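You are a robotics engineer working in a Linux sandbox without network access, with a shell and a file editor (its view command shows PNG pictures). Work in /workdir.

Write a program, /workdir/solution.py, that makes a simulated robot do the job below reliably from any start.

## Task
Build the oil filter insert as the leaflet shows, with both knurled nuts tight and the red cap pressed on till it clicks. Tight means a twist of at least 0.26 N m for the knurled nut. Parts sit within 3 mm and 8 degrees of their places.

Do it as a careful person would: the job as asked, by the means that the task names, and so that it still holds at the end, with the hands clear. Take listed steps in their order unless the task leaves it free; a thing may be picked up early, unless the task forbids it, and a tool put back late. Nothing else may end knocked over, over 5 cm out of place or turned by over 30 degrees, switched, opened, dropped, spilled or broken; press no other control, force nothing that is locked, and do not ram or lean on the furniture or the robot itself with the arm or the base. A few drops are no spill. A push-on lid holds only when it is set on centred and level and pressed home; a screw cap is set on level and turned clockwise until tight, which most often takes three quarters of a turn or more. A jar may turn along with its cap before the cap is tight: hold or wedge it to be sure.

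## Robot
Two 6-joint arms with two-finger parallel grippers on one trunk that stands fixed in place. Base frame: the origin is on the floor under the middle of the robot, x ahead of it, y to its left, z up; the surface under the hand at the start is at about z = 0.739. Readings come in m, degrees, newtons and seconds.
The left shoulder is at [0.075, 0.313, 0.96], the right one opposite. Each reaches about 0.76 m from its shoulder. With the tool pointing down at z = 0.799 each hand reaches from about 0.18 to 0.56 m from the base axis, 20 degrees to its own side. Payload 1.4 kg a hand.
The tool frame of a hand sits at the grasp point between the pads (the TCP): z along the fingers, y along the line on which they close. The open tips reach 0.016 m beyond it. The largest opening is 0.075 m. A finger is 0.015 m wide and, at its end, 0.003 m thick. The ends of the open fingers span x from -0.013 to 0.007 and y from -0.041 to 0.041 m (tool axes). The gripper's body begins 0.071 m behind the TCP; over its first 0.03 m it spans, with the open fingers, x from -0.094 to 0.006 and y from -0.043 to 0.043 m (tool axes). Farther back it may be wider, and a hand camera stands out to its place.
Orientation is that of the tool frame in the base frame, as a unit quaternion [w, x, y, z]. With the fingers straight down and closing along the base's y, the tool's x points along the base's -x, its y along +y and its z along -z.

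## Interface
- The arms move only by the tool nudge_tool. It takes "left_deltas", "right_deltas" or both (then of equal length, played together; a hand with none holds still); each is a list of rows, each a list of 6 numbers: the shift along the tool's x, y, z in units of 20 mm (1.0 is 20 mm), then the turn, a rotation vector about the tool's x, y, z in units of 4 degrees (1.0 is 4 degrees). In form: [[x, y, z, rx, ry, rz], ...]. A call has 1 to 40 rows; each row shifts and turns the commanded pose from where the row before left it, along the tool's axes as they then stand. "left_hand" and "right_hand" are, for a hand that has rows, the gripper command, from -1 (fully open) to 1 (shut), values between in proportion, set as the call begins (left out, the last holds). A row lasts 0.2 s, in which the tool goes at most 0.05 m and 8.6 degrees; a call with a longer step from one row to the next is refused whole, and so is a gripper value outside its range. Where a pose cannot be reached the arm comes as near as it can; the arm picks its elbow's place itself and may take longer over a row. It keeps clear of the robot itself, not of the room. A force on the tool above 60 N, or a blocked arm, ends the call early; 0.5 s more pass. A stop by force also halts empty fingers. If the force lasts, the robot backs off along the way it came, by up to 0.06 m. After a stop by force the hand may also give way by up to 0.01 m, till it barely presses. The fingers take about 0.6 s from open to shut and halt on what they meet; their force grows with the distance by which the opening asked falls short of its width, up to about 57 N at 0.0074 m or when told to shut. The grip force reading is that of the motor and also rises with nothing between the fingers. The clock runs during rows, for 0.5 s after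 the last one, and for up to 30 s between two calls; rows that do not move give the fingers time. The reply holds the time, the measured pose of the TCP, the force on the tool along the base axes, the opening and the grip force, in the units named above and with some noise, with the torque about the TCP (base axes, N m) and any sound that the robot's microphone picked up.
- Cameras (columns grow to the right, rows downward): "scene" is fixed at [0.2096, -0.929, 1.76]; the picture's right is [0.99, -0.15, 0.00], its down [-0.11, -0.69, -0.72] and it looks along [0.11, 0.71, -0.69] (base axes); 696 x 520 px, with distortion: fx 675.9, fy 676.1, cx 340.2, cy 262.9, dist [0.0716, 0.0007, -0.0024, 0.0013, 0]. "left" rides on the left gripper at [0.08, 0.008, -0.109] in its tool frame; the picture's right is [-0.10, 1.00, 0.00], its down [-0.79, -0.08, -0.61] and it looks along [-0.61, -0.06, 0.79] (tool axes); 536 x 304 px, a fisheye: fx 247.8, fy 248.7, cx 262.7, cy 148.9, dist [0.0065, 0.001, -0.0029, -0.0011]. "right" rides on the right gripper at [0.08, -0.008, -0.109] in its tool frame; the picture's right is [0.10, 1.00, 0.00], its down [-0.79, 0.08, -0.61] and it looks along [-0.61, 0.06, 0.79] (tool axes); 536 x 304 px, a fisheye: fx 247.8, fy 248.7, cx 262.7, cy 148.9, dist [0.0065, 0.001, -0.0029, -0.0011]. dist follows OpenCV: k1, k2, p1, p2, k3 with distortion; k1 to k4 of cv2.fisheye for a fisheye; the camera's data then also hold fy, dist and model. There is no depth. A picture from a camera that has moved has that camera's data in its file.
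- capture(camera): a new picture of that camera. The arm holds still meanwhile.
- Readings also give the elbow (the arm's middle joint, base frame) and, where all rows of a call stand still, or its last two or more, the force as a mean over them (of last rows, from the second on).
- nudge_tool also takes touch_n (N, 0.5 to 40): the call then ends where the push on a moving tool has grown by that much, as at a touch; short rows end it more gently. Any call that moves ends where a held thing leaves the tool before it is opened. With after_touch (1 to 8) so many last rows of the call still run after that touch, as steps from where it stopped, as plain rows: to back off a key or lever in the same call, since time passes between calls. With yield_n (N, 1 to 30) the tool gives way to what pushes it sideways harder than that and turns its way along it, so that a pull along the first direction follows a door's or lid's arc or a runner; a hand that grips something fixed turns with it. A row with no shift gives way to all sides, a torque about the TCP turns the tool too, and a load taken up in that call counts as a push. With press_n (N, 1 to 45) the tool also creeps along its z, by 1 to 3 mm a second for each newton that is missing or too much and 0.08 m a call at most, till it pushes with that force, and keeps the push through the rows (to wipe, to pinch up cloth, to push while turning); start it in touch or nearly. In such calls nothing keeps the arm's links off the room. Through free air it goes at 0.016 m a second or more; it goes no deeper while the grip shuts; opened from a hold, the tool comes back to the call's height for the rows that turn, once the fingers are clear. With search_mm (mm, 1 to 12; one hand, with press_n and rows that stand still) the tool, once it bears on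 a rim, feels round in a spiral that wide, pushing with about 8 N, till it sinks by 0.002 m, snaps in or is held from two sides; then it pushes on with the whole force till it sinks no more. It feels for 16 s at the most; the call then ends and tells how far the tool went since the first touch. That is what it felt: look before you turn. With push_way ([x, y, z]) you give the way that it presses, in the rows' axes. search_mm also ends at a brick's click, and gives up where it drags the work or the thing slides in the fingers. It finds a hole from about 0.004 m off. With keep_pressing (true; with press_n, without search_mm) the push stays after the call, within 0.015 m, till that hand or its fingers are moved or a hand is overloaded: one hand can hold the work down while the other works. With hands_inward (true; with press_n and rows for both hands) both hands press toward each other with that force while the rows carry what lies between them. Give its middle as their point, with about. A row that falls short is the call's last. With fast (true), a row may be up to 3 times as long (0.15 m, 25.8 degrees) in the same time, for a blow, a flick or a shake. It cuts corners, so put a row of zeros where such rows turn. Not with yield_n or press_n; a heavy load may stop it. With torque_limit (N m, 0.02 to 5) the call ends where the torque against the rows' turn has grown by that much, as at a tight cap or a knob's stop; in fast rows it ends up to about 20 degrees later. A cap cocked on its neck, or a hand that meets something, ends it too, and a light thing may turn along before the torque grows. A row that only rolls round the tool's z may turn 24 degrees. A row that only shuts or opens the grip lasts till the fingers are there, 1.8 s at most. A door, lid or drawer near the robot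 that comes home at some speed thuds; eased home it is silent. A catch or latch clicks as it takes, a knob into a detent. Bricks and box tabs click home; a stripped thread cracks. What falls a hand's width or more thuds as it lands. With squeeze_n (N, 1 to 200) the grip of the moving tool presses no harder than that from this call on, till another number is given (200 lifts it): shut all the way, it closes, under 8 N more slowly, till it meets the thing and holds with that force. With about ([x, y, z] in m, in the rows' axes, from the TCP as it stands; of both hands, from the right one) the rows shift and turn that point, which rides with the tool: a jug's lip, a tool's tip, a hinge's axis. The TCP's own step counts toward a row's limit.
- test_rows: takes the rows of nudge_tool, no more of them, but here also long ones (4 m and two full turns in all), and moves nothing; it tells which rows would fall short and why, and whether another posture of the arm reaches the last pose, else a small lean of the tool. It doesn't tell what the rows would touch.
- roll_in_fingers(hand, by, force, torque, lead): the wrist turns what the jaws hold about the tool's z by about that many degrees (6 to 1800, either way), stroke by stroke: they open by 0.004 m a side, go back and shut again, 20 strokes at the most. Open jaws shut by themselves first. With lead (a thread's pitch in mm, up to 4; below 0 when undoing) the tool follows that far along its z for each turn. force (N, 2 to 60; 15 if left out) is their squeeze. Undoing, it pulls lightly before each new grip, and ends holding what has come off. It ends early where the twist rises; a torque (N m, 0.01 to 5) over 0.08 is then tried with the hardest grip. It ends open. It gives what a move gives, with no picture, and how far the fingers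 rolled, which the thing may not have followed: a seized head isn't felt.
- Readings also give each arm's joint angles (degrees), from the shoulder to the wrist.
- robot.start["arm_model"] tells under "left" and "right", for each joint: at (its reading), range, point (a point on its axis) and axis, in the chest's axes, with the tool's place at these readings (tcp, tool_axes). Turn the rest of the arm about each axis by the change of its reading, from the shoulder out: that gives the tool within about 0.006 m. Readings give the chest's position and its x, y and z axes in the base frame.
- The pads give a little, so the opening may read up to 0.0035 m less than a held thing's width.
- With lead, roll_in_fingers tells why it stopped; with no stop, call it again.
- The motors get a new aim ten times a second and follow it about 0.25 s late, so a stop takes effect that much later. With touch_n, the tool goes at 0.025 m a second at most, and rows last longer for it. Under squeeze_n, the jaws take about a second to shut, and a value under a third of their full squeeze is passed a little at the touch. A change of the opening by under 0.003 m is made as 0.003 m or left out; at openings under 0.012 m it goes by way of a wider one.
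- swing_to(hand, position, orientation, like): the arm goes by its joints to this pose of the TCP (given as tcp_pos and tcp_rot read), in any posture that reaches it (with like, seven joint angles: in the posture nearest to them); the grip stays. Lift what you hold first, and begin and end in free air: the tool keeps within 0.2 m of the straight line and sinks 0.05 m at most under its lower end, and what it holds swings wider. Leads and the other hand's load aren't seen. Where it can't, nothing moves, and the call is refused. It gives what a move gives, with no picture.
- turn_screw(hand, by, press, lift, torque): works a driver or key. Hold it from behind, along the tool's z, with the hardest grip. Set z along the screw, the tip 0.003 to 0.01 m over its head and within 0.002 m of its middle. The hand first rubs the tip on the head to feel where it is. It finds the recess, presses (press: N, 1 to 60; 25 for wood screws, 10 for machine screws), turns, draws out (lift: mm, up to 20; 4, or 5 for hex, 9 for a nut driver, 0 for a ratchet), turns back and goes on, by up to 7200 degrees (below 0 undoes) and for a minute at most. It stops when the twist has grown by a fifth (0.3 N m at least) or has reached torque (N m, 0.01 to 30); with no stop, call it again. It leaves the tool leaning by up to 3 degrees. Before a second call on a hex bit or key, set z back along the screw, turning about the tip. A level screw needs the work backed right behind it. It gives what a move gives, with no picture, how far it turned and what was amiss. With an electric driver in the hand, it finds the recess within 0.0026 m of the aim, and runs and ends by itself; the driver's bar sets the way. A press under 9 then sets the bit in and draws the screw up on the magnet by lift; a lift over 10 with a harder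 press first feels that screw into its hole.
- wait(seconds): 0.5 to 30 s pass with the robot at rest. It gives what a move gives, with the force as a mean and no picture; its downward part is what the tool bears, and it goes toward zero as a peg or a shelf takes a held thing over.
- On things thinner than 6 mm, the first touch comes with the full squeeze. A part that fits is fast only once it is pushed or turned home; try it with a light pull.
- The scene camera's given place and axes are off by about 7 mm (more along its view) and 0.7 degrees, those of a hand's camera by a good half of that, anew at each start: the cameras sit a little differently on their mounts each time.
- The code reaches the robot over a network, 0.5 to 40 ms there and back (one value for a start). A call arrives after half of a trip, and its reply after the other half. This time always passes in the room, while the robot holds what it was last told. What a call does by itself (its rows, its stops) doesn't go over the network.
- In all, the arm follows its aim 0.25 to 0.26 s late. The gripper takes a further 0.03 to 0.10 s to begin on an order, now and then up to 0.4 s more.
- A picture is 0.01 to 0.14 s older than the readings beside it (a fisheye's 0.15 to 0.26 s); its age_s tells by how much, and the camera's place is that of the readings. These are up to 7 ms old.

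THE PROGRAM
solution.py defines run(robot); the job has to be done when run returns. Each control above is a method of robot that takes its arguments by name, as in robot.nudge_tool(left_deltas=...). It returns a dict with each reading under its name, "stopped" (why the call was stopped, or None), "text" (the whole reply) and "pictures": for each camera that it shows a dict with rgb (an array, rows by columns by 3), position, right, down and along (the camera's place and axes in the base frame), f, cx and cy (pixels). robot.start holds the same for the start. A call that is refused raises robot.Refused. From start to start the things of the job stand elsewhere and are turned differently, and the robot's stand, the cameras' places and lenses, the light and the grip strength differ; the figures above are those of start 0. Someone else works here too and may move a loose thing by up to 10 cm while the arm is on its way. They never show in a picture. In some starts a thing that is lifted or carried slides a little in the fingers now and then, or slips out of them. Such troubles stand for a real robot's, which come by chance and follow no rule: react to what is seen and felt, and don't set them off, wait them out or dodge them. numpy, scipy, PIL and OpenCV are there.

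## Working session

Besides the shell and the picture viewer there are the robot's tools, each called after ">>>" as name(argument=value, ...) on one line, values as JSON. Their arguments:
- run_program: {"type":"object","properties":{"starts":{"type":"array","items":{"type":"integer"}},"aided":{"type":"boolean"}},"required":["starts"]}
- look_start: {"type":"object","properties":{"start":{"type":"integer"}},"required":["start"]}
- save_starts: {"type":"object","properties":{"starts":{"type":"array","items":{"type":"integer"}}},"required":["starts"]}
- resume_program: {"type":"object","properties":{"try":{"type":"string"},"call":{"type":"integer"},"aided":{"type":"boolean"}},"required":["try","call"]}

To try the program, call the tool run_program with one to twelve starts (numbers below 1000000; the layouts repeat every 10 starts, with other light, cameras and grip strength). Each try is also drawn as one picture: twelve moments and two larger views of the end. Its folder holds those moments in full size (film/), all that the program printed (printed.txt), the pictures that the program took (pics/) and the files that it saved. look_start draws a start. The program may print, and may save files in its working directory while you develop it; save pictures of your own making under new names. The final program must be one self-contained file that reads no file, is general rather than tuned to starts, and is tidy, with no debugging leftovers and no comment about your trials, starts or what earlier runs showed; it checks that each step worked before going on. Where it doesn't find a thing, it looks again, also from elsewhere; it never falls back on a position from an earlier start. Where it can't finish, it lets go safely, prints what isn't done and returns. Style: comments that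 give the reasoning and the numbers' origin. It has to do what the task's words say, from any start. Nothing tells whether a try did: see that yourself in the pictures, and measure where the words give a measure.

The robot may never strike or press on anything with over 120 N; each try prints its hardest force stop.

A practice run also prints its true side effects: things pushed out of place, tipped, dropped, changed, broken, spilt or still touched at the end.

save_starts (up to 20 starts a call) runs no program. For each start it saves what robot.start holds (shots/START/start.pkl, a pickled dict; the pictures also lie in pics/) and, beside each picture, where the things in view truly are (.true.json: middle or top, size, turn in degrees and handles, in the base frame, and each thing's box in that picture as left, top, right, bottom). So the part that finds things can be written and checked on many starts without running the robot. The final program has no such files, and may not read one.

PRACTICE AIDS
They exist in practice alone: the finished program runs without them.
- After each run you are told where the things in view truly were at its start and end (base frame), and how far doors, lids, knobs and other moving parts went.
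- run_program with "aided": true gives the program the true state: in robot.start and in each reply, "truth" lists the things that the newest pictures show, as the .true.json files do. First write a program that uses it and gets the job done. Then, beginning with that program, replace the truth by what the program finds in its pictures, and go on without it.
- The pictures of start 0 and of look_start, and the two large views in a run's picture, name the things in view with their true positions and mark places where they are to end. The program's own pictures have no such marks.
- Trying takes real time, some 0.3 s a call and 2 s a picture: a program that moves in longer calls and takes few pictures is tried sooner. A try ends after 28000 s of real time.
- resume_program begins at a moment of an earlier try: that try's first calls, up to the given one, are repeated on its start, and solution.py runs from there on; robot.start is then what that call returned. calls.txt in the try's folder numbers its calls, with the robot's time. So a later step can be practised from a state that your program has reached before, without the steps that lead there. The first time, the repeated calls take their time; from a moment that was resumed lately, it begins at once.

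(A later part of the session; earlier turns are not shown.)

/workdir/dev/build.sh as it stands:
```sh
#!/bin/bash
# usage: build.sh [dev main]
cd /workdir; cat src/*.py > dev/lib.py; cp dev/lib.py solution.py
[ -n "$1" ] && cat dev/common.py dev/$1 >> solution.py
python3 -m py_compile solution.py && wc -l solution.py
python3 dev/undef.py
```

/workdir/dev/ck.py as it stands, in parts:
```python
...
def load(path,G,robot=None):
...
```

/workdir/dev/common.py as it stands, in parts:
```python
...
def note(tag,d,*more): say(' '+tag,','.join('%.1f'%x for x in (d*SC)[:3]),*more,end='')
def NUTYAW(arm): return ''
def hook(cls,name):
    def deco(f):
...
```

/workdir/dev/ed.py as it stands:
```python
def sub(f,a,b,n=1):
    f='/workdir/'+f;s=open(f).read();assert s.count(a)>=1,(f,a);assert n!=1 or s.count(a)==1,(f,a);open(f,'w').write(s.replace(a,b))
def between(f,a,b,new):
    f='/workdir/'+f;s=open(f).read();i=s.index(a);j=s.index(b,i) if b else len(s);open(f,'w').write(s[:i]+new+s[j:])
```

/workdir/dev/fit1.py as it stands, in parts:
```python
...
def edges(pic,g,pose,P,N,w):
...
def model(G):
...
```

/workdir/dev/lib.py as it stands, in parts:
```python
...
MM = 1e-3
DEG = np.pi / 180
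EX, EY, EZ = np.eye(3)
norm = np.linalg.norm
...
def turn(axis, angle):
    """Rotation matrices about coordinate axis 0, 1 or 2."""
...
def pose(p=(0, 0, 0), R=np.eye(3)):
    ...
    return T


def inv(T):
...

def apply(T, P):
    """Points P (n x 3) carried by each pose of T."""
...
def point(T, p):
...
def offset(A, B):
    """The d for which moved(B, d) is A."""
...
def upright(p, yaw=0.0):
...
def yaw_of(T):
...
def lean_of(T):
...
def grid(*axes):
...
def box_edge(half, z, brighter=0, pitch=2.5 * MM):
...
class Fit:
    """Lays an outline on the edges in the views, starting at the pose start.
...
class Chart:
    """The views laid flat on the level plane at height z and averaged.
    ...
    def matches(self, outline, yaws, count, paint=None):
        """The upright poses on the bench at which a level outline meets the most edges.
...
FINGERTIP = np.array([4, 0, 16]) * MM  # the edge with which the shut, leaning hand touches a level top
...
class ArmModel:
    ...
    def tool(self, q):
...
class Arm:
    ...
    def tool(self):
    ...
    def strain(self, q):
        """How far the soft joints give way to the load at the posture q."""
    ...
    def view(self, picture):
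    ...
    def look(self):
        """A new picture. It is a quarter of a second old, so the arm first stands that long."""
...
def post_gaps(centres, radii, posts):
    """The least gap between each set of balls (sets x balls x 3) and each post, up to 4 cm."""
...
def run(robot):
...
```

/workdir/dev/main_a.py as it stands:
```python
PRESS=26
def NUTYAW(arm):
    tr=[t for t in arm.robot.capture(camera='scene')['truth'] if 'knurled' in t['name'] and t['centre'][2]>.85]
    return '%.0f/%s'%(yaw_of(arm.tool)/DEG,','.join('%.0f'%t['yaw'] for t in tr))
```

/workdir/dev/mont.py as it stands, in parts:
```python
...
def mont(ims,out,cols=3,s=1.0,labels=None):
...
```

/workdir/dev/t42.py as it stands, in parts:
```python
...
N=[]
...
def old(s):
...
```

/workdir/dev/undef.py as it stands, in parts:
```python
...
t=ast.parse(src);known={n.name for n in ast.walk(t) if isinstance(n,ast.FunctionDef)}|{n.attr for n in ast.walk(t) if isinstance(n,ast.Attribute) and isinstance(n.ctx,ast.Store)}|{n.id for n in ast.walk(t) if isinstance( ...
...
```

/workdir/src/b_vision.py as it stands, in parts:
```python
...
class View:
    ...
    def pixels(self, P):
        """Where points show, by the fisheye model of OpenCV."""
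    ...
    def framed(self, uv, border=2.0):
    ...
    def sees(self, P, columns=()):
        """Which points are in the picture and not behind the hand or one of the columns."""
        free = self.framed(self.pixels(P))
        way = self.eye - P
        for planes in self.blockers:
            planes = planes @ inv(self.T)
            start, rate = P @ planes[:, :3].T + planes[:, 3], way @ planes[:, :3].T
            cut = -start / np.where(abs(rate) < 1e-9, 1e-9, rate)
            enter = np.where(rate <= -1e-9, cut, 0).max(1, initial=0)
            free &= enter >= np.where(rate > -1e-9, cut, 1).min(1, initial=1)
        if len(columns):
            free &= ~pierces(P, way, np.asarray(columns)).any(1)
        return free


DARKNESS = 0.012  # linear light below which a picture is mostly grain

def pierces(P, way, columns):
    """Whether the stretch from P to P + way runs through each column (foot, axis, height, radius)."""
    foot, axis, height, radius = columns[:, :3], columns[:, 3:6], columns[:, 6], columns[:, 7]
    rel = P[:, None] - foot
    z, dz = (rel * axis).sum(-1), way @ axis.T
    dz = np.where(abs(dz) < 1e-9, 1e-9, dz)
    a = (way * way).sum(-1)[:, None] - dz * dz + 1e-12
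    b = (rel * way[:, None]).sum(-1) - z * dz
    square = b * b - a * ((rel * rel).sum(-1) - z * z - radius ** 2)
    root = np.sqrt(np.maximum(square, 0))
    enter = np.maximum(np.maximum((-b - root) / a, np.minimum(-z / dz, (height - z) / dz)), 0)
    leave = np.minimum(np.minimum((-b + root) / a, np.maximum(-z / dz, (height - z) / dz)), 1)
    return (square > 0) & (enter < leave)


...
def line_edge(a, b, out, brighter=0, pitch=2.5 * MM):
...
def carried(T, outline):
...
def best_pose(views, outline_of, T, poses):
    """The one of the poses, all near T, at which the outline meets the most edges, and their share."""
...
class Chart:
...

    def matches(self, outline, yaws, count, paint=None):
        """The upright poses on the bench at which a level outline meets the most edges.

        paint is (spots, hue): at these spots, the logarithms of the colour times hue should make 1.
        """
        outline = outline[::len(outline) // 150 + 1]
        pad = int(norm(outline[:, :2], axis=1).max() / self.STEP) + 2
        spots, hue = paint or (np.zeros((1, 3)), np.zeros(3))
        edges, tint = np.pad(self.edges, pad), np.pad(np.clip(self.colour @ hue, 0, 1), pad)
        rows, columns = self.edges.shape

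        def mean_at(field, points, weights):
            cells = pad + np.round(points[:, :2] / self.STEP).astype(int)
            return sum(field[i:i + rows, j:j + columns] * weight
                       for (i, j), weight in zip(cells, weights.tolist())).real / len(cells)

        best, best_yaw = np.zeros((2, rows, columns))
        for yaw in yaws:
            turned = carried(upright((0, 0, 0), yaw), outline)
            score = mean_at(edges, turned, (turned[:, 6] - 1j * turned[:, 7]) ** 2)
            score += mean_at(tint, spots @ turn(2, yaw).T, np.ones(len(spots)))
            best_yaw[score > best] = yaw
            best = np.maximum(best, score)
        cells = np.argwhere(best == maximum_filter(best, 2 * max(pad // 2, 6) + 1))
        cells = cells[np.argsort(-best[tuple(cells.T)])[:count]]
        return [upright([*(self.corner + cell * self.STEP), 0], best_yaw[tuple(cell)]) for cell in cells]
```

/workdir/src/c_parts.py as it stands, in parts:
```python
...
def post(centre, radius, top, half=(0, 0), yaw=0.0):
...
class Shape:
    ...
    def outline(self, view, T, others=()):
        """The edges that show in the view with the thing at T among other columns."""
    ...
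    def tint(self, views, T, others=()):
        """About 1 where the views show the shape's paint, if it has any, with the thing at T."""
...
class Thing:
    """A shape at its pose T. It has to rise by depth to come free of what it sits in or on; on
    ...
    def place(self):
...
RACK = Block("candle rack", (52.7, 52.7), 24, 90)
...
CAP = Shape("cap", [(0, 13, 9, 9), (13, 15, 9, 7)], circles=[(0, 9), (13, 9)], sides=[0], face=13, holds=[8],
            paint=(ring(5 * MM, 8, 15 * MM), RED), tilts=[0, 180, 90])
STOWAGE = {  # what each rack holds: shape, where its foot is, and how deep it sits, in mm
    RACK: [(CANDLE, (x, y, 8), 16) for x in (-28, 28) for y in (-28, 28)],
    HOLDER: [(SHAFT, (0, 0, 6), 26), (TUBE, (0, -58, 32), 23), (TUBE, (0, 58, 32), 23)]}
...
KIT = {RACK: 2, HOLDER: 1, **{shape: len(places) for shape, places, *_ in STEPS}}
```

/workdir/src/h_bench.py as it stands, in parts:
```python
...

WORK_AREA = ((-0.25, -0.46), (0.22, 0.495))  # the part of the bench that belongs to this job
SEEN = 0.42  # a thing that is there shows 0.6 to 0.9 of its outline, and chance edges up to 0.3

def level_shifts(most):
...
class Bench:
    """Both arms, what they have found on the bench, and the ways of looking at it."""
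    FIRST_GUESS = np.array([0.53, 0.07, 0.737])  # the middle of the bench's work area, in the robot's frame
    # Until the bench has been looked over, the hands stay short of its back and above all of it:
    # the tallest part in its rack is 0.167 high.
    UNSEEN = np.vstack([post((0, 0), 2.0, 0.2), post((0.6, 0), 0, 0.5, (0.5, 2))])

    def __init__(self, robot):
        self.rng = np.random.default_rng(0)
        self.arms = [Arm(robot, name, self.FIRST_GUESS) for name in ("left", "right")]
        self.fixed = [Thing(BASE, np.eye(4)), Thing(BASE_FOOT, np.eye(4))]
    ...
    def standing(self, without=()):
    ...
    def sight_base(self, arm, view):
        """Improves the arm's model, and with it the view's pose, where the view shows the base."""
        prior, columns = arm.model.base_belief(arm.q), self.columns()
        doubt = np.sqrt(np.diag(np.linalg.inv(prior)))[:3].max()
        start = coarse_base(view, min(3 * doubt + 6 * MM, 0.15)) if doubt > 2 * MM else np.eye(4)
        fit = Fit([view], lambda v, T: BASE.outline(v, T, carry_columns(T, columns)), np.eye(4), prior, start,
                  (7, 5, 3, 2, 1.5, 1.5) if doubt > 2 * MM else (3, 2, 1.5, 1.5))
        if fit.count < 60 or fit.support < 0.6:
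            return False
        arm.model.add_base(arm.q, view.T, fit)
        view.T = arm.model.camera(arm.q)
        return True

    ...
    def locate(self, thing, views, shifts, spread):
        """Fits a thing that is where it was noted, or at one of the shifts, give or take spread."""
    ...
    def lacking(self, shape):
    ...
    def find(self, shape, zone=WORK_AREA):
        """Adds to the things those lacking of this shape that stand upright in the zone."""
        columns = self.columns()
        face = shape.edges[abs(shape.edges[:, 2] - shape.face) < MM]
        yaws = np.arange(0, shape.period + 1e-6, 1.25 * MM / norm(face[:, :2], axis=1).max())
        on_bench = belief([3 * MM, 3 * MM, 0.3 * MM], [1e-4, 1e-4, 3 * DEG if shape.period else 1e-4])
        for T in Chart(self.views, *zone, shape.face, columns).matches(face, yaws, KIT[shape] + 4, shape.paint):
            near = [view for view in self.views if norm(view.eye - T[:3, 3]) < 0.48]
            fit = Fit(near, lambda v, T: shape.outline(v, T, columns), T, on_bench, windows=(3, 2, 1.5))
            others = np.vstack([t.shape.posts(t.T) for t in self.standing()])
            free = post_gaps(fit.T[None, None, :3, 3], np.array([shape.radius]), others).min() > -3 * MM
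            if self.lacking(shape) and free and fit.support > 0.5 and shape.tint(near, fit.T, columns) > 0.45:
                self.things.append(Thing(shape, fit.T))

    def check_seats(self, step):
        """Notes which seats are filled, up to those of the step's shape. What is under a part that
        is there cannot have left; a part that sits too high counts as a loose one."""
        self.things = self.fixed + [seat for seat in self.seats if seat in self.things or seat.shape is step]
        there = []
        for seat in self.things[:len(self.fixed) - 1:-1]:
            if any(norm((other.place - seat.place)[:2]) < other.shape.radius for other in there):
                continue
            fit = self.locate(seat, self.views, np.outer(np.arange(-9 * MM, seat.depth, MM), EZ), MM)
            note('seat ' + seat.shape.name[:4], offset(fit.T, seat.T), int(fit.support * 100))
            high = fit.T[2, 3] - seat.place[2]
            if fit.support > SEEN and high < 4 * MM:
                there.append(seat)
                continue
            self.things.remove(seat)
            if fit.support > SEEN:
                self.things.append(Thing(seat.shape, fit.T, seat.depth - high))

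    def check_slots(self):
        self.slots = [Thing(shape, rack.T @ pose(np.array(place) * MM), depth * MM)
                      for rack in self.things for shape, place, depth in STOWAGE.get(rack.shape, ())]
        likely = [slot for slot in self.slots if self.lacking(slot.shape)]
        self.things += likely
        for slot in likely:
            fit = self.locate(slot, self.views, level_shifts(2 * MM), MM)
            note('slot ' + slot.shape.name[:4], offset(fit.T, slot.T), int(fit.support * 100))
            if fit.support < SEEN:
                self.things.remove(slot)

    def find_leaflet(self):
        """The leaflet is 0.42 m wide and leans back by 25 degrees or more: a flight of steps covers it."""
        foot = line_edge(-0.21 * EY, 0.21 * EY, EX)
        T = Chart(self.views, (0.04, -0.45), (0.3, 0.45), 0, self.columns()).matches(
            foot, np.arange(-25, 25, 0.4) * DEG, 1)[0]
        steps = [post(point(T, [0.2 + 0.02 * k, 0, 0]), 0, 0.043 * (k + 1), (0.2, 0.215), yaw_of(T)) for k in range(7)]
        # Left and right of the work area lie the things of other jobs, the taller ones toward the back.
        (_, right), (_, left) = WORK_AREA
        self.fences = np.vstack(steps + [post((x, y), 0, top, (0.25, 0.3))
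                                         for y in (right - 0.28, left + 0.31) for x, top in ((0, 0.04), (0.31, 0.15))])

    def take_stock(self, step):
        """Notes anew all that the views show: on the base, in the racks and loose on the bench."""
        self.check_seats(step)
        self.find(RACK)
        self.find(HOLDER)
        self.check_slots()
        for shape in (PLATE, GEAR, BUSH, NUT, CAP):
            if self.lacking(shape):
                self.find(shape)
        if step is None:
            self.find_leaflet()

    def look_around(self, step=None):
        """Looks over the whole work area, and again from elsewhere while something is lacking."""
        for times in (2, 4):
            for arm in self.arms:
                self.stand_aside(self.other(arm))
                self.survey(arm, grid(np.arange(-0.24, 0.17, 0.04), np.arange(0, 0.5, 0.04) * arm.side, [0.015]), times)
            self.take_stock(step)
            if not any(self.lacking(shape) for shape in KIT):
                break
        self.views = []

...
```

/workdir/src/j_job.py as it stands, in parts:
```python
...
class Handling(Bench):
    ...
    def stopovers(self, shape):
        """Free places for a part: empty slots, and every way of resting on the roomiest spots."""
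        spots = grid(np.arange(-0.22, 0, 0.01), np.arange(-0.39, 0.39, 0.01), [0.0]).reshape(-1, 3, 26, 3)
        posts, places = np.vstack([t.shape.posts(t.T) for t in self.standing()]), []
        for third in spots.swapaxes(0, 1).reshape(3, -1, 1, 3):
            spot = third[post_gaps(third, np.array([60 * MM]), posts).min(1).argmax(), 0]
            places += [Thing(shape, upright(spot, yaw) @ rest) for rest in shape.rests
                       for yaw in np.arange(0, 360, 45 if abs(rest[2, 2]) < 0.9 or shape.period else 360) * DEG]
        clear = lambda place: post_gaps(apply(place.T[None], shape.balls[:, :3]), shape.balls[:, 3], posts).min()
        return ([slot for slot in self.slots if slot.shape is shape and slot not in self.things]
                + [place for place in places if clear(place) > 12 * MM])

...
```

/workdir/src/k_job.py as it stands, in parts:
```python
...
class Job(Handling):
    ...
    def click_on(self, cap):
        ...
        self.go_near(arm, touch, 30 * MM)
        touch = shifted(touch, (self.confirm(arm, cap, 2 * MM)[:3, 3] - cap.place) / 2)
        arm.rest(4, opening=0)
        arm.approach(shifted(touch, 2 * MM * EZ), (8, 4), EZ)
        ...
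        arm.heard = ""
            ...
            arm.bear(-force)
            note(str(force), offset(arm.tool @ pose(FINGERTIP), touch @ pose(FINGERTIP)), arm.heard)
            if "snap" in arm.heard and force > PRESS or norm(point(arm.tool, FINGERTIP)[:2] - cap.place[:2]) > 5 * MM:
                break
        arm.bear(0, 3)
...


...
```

View /workdir/tmp/m.png

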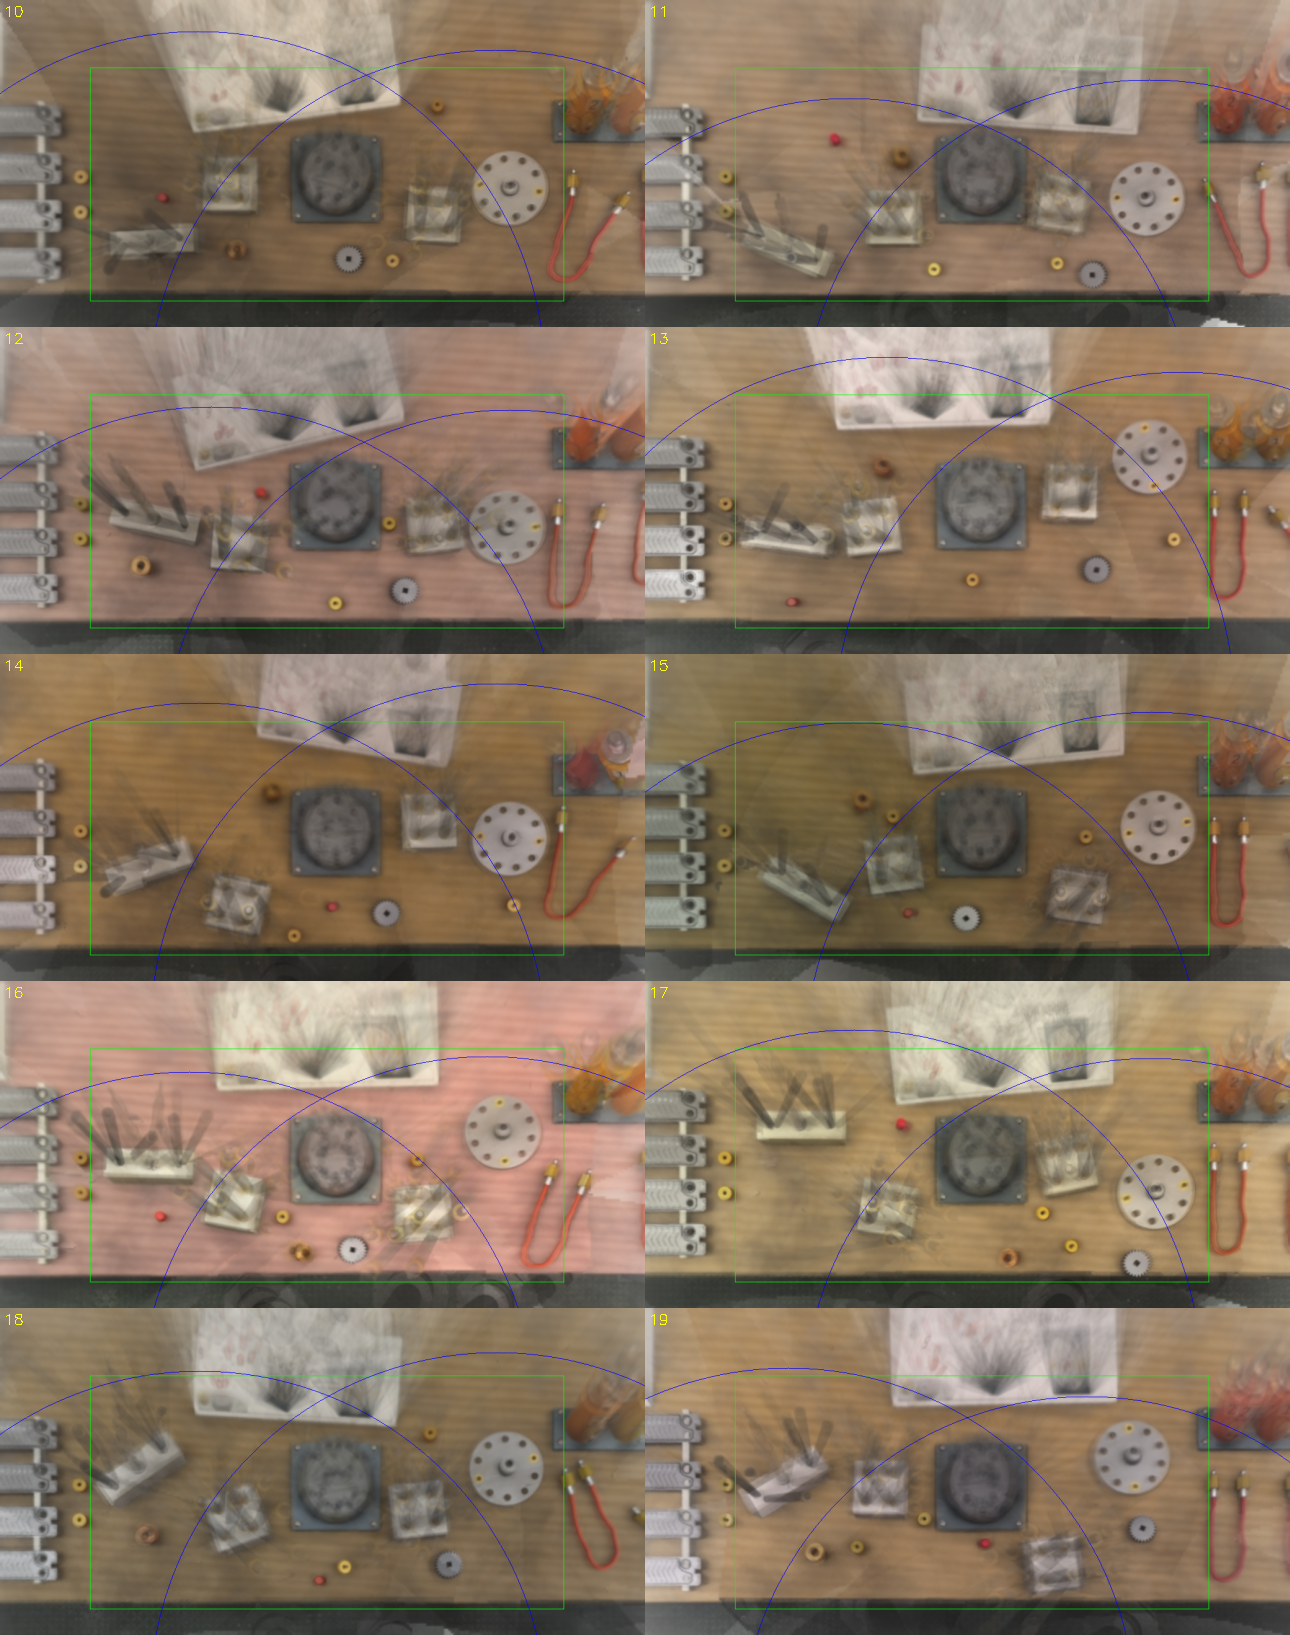

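```bash
cd /workdir/dev && python - <<'E'
from ed import *
sub('src/h_bench.py','((-0.25, -0.46), (0.22, 0.495))','((-0.25, -0.47), (0.29, 0.495))')
sub('src/h_bench.py','SEEN = 0.42  # a thing that is there shows 0.6 to 0.9 of its outline, and chance edges up to 0.3','SEEN = 0.5  # a thing that is there shows 0.65 to 0.9 of its outline, and chance edges up to 0.4')
sub('src/h_bench.py','[0.53, 0.07, 0.737]','[0.53, 0.03, 0.737]')
sub('src/h_bench.py','6 * MM, 0.15))','6 * MM, 0.18))')
between('src/h_bench.py','''        for T in Chart(self.views, *zone''','    def check_seats','''        fits = []
        for T in Chart(self.views, *zone, shape.face, columns).matches(face, yaws, KIT[shape] + 5, shape.paint):
            near = [view for view in self.views if norm(view.eye - T[:3, 3]) < 0.5]
            fit = Fit(near, lambda v, T: shape.outline(v, T, columns), T, on_bench, windows=(3, 2, 1.5))
            if fit.support > SEEN and shape.tint(near, fit.T, columns) > 0.45:
                fits.append(fit)
        for fit in sorted(fits, key=lambda fit: -fit.support):
            if self.lacking(shape) > 0 and self.elbow_room(Thing(shape, fit.T)) > -6 * MM:
                note('found ' + shape.name[:4], np.r_[fit.T[:3, 3], 0, 0, 0], int(fit.support * 100))
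                self.things.append(Thing(shape, fit.T))

    def elbow_room(self, thing):
        """The least gap between a thing and all others."""
        posts = np.vstack([self.fences] + [t.shape.posts(t.T) for t in self.standing([thing])])
        balls = thing.shape.balls
        return post_gaps(apply(thing.T[None], balls[:, :3]), balls[:, 3], posts).min()

''')
sub('src/h_bench.py','''        self.check_seats(step)
        self.find(RACK)''','''        self.check_seats(step)
        if step is None:
            self.find_leaflet()
        self.find(RACK)''')
sub('src/h_bench.py','''            if self.lacking(shape):
                self.find(shape)
        if step is None:
            self.find_leaflet()
''','''            if self.lacking(shape) > 0:
                self.find(shape)
''')
sub('src/h_bench.py','if self.lacking(slot.shape)]','if self.lacking(slot.shape) > 0]')
sub('src/h_bench.py','if not any(self.lacking(shape) for shape in KIT):','if max(map(self.lacking, KIT)) <= 0:')
sub('src/j_job.py','''        clear = lambda place: post_gaps(apply(place.T[None], shape.balls[:, :3]), shape.balls[:, 3], posts).min()
''','')
sub('src/j_job.py','clear(place) > 12 * MM','self.elbow_room(place) > 12 * MM')
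E
cd ..; dev/build.sh main_a.py; cd dev; cat > t43.py <<'E'
from t42 import *
for s in sys.argv[1:]:
    b=old(s);f0=b.fences[0].copy();t=time.time();N.clear();b.take_stock(None)
    print(s,'%.0fs'%(time.time()-t),[(k.name,b.lacking(k)) for k in KIT if b.lacking(k)],'leaflet moved',(b.fences[0]-f0)[:3]*[1e3,1e3,57],*['%s %d'%(n[0][6:],n[1]) for n in N if 'found' in n[0]],'room',min(b.elbow_room(t) for t in b.things[4:] if t not in b.slots and t.shape not in STOWAGE).round(4))
E
python t43.py 10 11 12 13 14 > ../tmp/o1 & python t43.py 15 16 17 18 19; wait; cat ../tmp/o1
```

```text
1883 solution.py
ATTR? fit any 1436
15 49s [] leaflet moved [0. 0. 0.] cand 77 cand 75 shaf 86 top  95 gear 91 bush 76 nut 91 nut 81 cap 72 room 0.0174
16 48s [] leaflet moved [0. 0. 0.] cand 74 cand 73 shaf 73 top  90 gear 87 bush 80 nut 80 nut 79 cap 79 room 0.0218
17 49s [] leaflet moved [0. 0. 0.] cand 79 cand 77 shaf 84 top  93 gear 84 bush 88 nut 89 nut 89 cap 91 room 0.0202
18 49s [] leaflet moved [0. 0. 0.] cand 76 cand 76 shaf 89 top  90 gear 81 bush 83 nut 85 nut 83 cap 76 room 0.0296
19 49s [] leaflet moved [ 0. 25.  0.] cand 79 cand 75 shaf 87 top  92 gear 82 bush 84 nut 85 nut 83 cap 81 room 0.0135
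10 51s [] leaflet moved [0. 0. 0.] cand 79 cand 73 shaf 79 top  92 gear 86 bush 80 nut 85 nut 84 cap 61 room 0.0233
11 49s [] leaflet moved [0. 0. 0.] cand 79 cand 74 shaf 86 top  91 gear 79 bush 78 nut 88 nut 86 cap 93 room 0.0351
12 48s [] leaflet moved [0. 0. 0.] cand 76 cand 74 shaf 85 top  90 gear 83 bush 78 nut 88 nut 86 cap 88 room 0.0056
13 49s [] leaflet moved [-0.04  5.15  0.4 ] cand 78 cand 76 shaf 82 top  93 gear 89 bush 73 nut 86 nut 85 cap 71 room 0.0337
14 48s [] leaflet moved [ 2.5  13.75  0.  ] cand 78 cand 77 shaf 86 top  91 gear 89 bush 74 nut 87 nut 80 cap 76 room 0.0228
```

```bash
cd /workdir/dev && cat > t46.py <<'E'
from t42 import *
import cProfile,pstats
b=old(19)
cProfile.run('b.take_stock(None)','../tmp/prof');pstats.Stats('../tmp/prof').sort_stats('cumtime').print_stats(16)
E
python t46.py | grep -v '^$' | cut -c1-130 | tail -17; python - <<'E'
import pickle
L=pickle.load(open('/workdir/runs/032_start28/log.pkl','rb'))
import collections;print(collections.Counter(l[1] for l in L))
E
ls -l --time-style=full-iso ../runs/032_start28/*.pkl | awk '{print $7,$9}' | sort | cut -c1-8,19- | sed 's/..\/runs\/032_start28\///' | tr '\n' ' '
```

```text
   ncalls  tottime  percall  cumtime  percall filename:lineno(function)
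        1    0.000    0.000   51.004   51.004 {built-in method builtins.exec}
        1    0.000    0.000   51.004   51.004 <string>:1(<module>)
        1    0.000    0.000   51.004   51.004 /workdir/dev/lib.py:1356(take_stock)
        7    0.005    0.001   48.217    6.888 /workdir/dev/lib.py:1293(find)
        8    2.137    0.267   32.343    4.043 /workdir/dev/lib.py:418(__init__)
     2977    1.323    0.000   29.228    0.010 /workdir/dev/lib.py:249(sees)
     2977   13.487    0.005   25.513    0.009 /workdir/dev/lib.py:267(pierces)
    63888   15.814    0.000   15.814    0.000 {method 'reduce' of 'numpy.ufunc' objects}
        8    0.594    0.074   13.173    1.647 /workdir/dev/lib.py:437(matches)
     1324    0.171    0.000   12.393    0.009 /workdir/dev/lib.py:448(mean_at)
     1351    4.232    0.003   12.198    0.009 {built-in method builtins.sum}
    15884    0.015    0.000   11.867    0.001 {method 'sum' of 'numpy.ndarray' objects}
    67985    7.965    0.000    7.965    0.000 /workdir/dev/lib.py:450(<genexpr>)
       55    0.049    0.001    4.392    0.080 /workdir/dev/lib.py:377(__init__)
     2662    0.119    0.000    3.910    0.001 /workdir/dev/lib.py:538(outline)
Counter({'nudge_tool': 709, 'capture': 182, 'wait': 139})
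12:29:28 st109.pkl 12:30:14 ck109.pkl 12:32:21 ck150.pkl 12:33:44 ck181.pkl 12:34:55 ck208.pkl 12:36:11 ck237.pkl 12:37:21 ck266.pkl 12:38:28 ck294.pkl 12:39:42 ck324.pkl 12:40:49 ck352.pkl 12:42:02 ck382.pkl 12:43:01 ck409.pkl 12:44:40 ck442.pkl 12:46:28 tr483.pkl 12:47:49 st532.pkl 12:48:15 ck532.pkl 12:50:09 ck565.pkl 12:51:12 ck592.pkl 13:00:41 ck756.pkl 13:02:03 ck795.pkl 13:08:08 ck885.pkl 13:09:02 ck912.pkl 13:09:53 ck938.pkl 13:10:33 tr956.pkl 13:11:41 st1006.pkl 13:11:54 ck1006.pkl 13:12:51 tr1027.pkl 13:12:58 log.pkl 
```

```bash
cd /workdir/dev && python - <<'E'
from ed import *
between('src/b_vision.py','''        free = self.framed(self.pixels(P))
''','DARKNESS = ','''        seen = self.framed(self.pixels(P))
        P = P[seen]
        way = self.eye - P
        free = ~pierces(P, way, np.reshape(columns, (-1, 8))).any(1)
        for planes in self.blockers:
            planes = planes @ inv(self.T)
            start, rate = planes[:, :3] @ P.T + planes[:, 3:], planes[:, :3] @ way.T
            cut = -start / np.where(abs(rate) < 1e-9, 1e-9, rate)
            free &= np.where(rate <= -1e-9, cut, 0).max(0) >= np.where(rate > -1e-9, cut, 1).min(0)
        seen[seen] = free
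        return seen


''')
sub('src/b_vision.py','.max(0) >= np.where(rate > -1e-9, cut, 1).min(0)','.max(0, initial=0) >= np.where(rate > -1e-9, cut, 1).min(0, initial=1)')
between('src/b_vision.py','''            free &= np.where(rate <= -1e-9''','        seen[seen]','''            enter = np.where(rate <= -1e-9, cut, 0).max(0, initial=0)
            free &= enter >= np.where(rate > -1e-9, cut, 1).min(0, initial=1)
''')
between('src/b_vision.py','''    rel = P[:, None] - foot
''','    root = ','''    z, dz = P @ axis.T - (foot * axis).sum(1), way @ axis.T
    dz = np.where(abs(dz) < 1e-9, 1e-9, dz)
    a = (way * way).sum(1, keepdims=True) - dz * dz + 1e-12
    b = (P * way).sum(1, keepdims=True) - way @ foot.T - z * dz
    square = b * b - a * (cdist(P, foot, "sqeuclidean") - z * z - radius ** 2)
''')
between('src/b_vision.py','''    def matches(self, outline''',None,'''    def mean_at(self, field, points, weights=1.0):
        """For each cell, the weighted mean of a field at these points about it."""
        cells = np.round(points[:, :2] / self.STEP).astype(int)
        reach = abs(cells).max()
        stencil = np.zeros((2 * reach + 1, 2 * reach + 1), np.float32)
        np.add.at(stencil, tuple(reach + cells.T), weights / len(cells))
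        return cv2.filter2D(np.float32(field), -1, stencil, borderType=cv2.BORDER_CONSTANT)

    def edges_met(self, outline):
        normals = (outline[:, 6] + 1j * outline[:, 7]) ** 2
        return self.mean_at(self.edges.real, outline, normals.real) + self.mean_at(self.edges.imag, outline, normals.imag)

    def painted(self, spots, hue):
        return self.mean_at(np.clip(self.colour @ hue, 0, 1), spots)

    def peaks(self, score_of, yaws, count, apart):
        """The upright poses that score best; score_of(T) scores all cells for the turn T."""
        best, best_yaw = np.zeros((2, *self.edges.shape))
        for yaw in yaws:
            score = score_of(upright((0, 0, 0), yaw))
            best_yaw[score > best] = yaw
            best = np.maximum(best, score)
        cells = np.argwhere(best == maximum_filter(best, 2 * int(apart / self.STEP) + 1))
        cells = cells[np.argsort(-best[tuple(cells.T)])[:count]]
        return [upright([*(self.corner + cell * self.STEP), 0], best_yaw[tuple(cell)]) for cell in cells]
''')
sub('src/h_bench.py','''        fits = []
        for T in Chart(self.views, *zone, shape.face, columns).matches(face, yaws, KIT[shape] + 5, shape.paint):
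''','''        chart, fits = Chart(self.views, *zone, shape.face, columns), []
        spots, hue = shape.paint or (face[:, :3], np.zeros(3))
        score = lambda T: chart.edges_met(carried(T, face)) + chart.painted(apply(T, spots), hue)
        for T in chart.peaks(score, yaws, KIT[shape] + 5, max(shape.radius / 2, 8 * MM)):
''')
between('src/h_bench.py','''        """The leaflet is 0.42''','        # Left and right','''        """The leaflet is 0.42 x 0.3 m and leans back; a flight of steps covers it."""
        foot, columns = line_edge(-0.21 * EY, 0.21 * EY, -EX), self.columns()
        chart = Chart(self.views, (0.04, -0.45), (0.3, 0.45), 0, columns)
        T = chart.peaks(lambda T: chart.edges_met(carried(T, foot)), np.arange(-25, 25, 0.4) * DEG, 1, 0.05)[0]
        sides = np.vstack([line_edge(0.21 * out, 0.21 * out + 0.15 * EZ, out) for out in (EY, -EY)])
        shift, lean = grid(np.arange(-70, 70) * MM, np.arange(10, 55, 0.5) * DEG).T
        outline = lambda view, T: carried(T, sides)[view.sees(apply(T, sides[:, :3]), columns)]
        sheet, share = best_pose(self.views, outline, T @ pose(R=turn(1, 30 * DEG)), T @ pose(np.outer(shift, EY), turn(1, lean)))
        note('leaflet', offset(sheet, T), lean_of(sheet) / DEG, share)
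        steps = [post(point(sheet, z * EZ) + 0.2 * T[:3, 0], 0, (z + 0.03) * sheet[2, 2], (0.2, 0.213), yaw_of(T))
                 for z in np.arange(10) * 0.03]
''')
E
cd ..; dev/build.sh main_a.py; cd dev; sed -i "s/,'room'/,[np.round(n[1:],2) for n in N if n[0]=='leaflet'],'room'/" t43.py
python t43.py 10 11 12 13 14 > ../tmp/o1 & python t43.py 15 16 17 18 19; wait; cat ../tmp/o1
```

```text
1890 solution.py
ATTR? fit any 1443
15 39s [] leaflet moved [-0.38  3.98  0.  ] cand 77 cand 75 shaf 86 top  95 gear 91 bush 76 nut 91 nut 81 cap 72 [array([24.5 ,  0.73])] room 0.0174
16 39s [] leaflet moved [  0.27 -11.     0.  ] cand 74 cand 73 shaf 73 top  90 gear 87 bush 80 nut 80 nut 79 cap 79 [array([25.5 ,  0.47])] room 0.0218
17 41s [] leaflet moved [-0.1   0.99  0.  ] cand 79 cand 77 shaf 84 top  93 gear 84 bush 88 nut 89 nut 89 cap 91 [array([26.5 ,  0.53])] room 0.0202
18 39s [] leaflet moved [-0.12 -2.    0.  ] cand 76 cand 76 shaf 89 top  90 gear 81 bush 83 nut 85 nut 83 cap 76 [array([31.  ,  0.69])] room 0.0296
19 41s [] leaflet moved [-0.12 30.    0.  ] cand 79 cand 75 shaf 87 top  92 gear 82 bush 84 nut 85 nut 83 cap 81 [array([27.  ,  0.48])] room 0.0135
10 40s [] leaflet moved [ 0.41 -2.97  0.  ] cand 79 cand 73 shaf 79 top  92 gear 86 bush 80 nut 85 nut 84 cap 61 [array([26.5 ,  0.86])] room 0.0233
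11 40s [] leaflet moved [0.4  5.99 0.  ] cand 79 cand 74 shaf 86 top  91 gear 79 bush 78 nut 88 nut 86 cap 93 [array([25.  ,  0.49])] room 0.0351
12 41s [] leaflet moved [  2.62 -10.68   0.  ] cand 76 cand 74 shaf 85 top  90 gear 83 bush 78 nut 88 nut 86 cap 88 [array([25. ,  0.6])] room 0.0056
13 39s [] leaflet moved [ 0.37 -7.85  0.4 ] cand 78 cand 76 shaf 82 top  93 gear 89 bush 73 nut 86 nut 85 cap 71 [array([23.5 ,  0.69])] room 0.0337
14 40s [] leaflet moved [ 0.05 -1.05  0.  ] cand 78 cand 77 shaf 86 top  91 gear 89 bush 74 nut 87 nut 80 cap 76 [array([27.5 ,  0.51])] room 0.0228
```

```bash
cd /workdir/dev && sed -i "s/cumtime/tottime/;s/stats(16)/stats(8)/" t46.py && python t46.py | grep -v '^$' | cut -c1-130 | tail -9; cat > t47.py <<'E'
from t42 import *
ims=[]
for s in (16,19,11,14):
    b=old(s);got=[]
    bp=lib.best_pose
    def spy(*a): r=bp(*a);got.append(r[0]);return r
    lib.best_pose=spy;b.find_leaflet();lib.best_pose=bp
    o=carried(got[0]@pose([0,0,.15],turn(1,np.pi/2)),box_edge((.15,.21),0))
    v=max(b.views,key=lambda v:v.sees(o[:,:3]).sum());im=v.picture['rgb'][...,::-1].astype(np.uint8).copy()
    for u in v.pixels(o[:,:3]): cv2.circle(im,tuple(u.round().astype(int).tolist()),1,(0,255,0),-1)
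    ims.append(im)
mont(ims,'../tmp/m.png',2)
E
python t47.py
```

```text
   ncalls  tottime  percall  cumtime  percall filename:lineno(function)
     1861   20.305    0.011   20.305    0.011 {filter2D}
     3067    4.359    0.001    4.974    0.002 /workdir/dev/lib.py:268(pierces)
    64034    3.549    0.000    3.549    0.000 {method 'reduce' of 'numpy.ufunc' objects}
        8    2.024    0.253   11.668    1.459 /workdir/dev/lib.py:418(__init__)
     8906    1.396    0.000    1.399    0.000 /workdir/dev/lib.py:224(pixels)
     3067    0.877    0.000    6.773    0.002 /workdir/dev/lib.py:249(sees)
     1753    0.572    0.000    0.572    0.000 {remap}
        8    0.472    0.059   21.867    2.733 /workdir/dev/lib.py:452(peaks)
```

View /workdir/tmp/m.png

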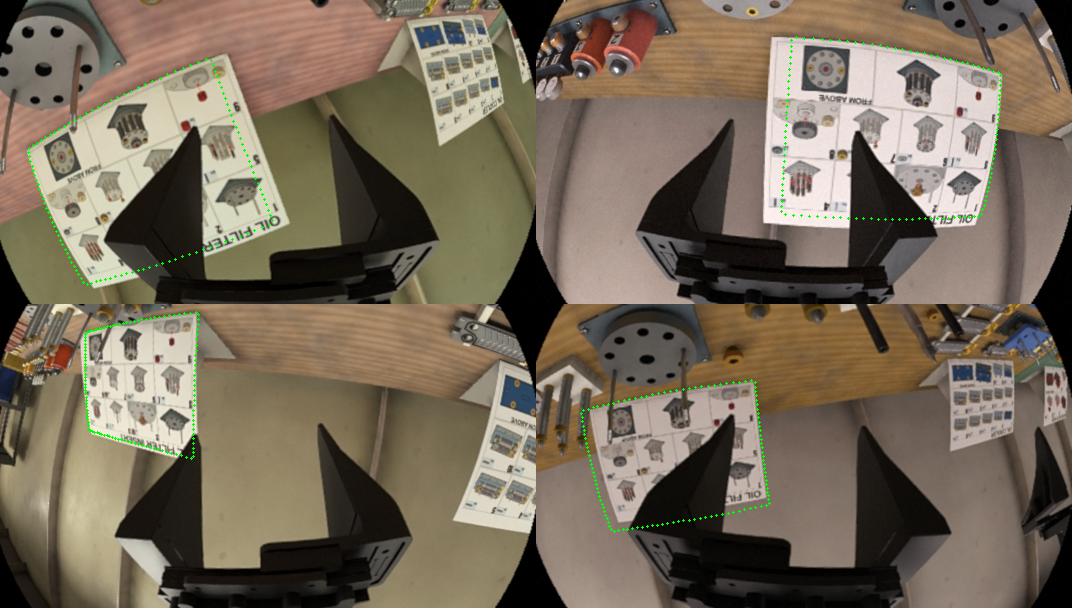

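```bash
cd /workdir/dev && python - <<'E'
from ed import *
between('src/h_bench.py','''        """The leaflet is 0.42''','        # Left and right','''        """The white leaflet is about 0.42 x 0.3 m and leans back; a flight of steps covers it."""
        foot, columns = line_edge(-0.21 * EY, 0.21 * EY, -EX), self.columns()
        chart = Chart(self.views, (0.04, -0.45), (0.3, 0.45), 0, columns)
        T = chart.peaks(lambda T: chart.edges_met(carried(T, foot)), np.arange(-25, 25, 0.4) * DEG, 1, 0.05)[0]
        shift, lean = grid(np.arange(150, 280) * MM, np.arange(15, 45, 0.5) * DEG).T
        sides = []
        for out in (EY, -EY):
            edge = line_edge(0 * EZ, 0.12 * EZ, out, -1)
            outline = lambda view, T: carried(T, edge)[view.sees(apply(T, edge[:, :3]), columns)]
            sides.append(best_pose(self.views, outline, T @ pose(0.21 * out, turn(1, 30 * DEG)),
                                   T @ pose(np.outer(shift, out), turn(1, lean)))[0])
        sheet, half = np.mean(sides, 0), norm(offset(*sides)[:3]) / 2
        note('leaflet', offset(T, T), *lean_of(np.array(sides)) / DEG, half * 2e3)
        steps = [post(point(sheet, z * EZ) + 0.2 * T[:3, 0], 0, (z + 0.035) * sheet[2, 2], (0.2, half), yaw_of(T))
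                 for z in np.arange(10) * 0.035]
''')
sub('src/h_bench.py','1.25 * MM / norm(face','2 * MM / norm(face')
# fingertip: allow for the links' flex
sub('src/k_job.py','''            note(str(force), offset(arm.tool @ pose(FINGERTIP), touch @ pose(FINGERTIP)), arm.heard)
            if "snap" in arm.heard and force > PRESS or norm(point(arm.tool, FINGERTIP)[:2] - cap.place[:2]) > 5 * MM:
''','''            # The links bend by a tenth as much as the joints give, which the readings do not show.
            astray = point(arm.model.tool(arm.q - 0.1 * arm.strain(arm.q)), FINGERTIP) - point(touch, FINGERTIP)
            note(str(force), np.r_[astray, 0, 0, 0], arm.heard, TIP(arm, force))
            if "snap" in arm.heard and force > PRESS or norm(astray[:2]) > 4.5 * MM:
''')
sub('dev/common.py',"def NUTYAW(arm): return ''","def NUTYAW(arm): return ''\ndef TIP(arm,force): return ''")
open('main_a.py','w').write('''PRESS=26
def TIP(arm,force):
    if force%8!=3: return ''
    b=JOB[0];cap=b.seats[-1];v=arm.look();t=Thing(CAP,upright(point(arm.tool,FINGERTIP)-CAP.height*EZ));th=b.things;b.things=b.fixed
    f=b.locate(t,[v],level_shifts(7*MM),[2*MM,2*MM,.2*MM]);b.things=th
    return '[%.1f,%.1f %d]'%(*(t.place-f.T[:3,3])[:2]*1e3,f.support*100)
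''')
E
cd ..; dev/build.sh main_a.py; cd dev; cat > t47.py <<'E'
from t42 import *
for s in range(10,20):
    b=old(s);N.clear();b.find_leaflet();print(s,np.round(N[0][1:],1))
E
python t47.py; echo 032_start28/ck938 > ../tmp/resume.txt
```

```text
1899 solution.py
ATTR? fit any 1447
10 [ 26.5  25.5 426. ]
11 [ 24.5  25.  446. ]
12 [ 25.5  25.  436. ]
13 [ 25.5  24.5 433. ]
14 [ 26.5  26.5 394. ]
15 [ 25.  25. 428.]
16 [ 25.  25. 450.]
17 [ 26.  25. 443.]
18 [ 27.   25.5 410. ]
19 [ 25.   24.5 455. ]
```

```bash
cd /workdir && cat >> dev/main_a.py <<'E'
def TIP(arm,force,f=TIP):
    try: return f(arm,force)
    except Exception as e: return repr(e)
E
dev/build.sh main_a.py; cd dev; python t43.py 10 > ../tmp/o1 & python t43.py 16; wait; cat ../tmp/o1
```

```text
1902 solution.py
ATTR? fit any 1447
16 30s [] leaflet moved [-0.1  4.   0. ] cand 74 cand 73 shaf 73 top  90 gear 87 bush 80 nut 80 nut 79 cap 79 [array([ 25.,  25., 450.])] room 0.0218
10 31s [] leaflet moved [ 0.27 -1.98  0.  ] cand 79 cand 73 shaf 79 top  92 gear 86 bush 80 nut 85 nut 84 cap 61 [array([ 26.5,  25.5, 426. ])] room 0.0233
```

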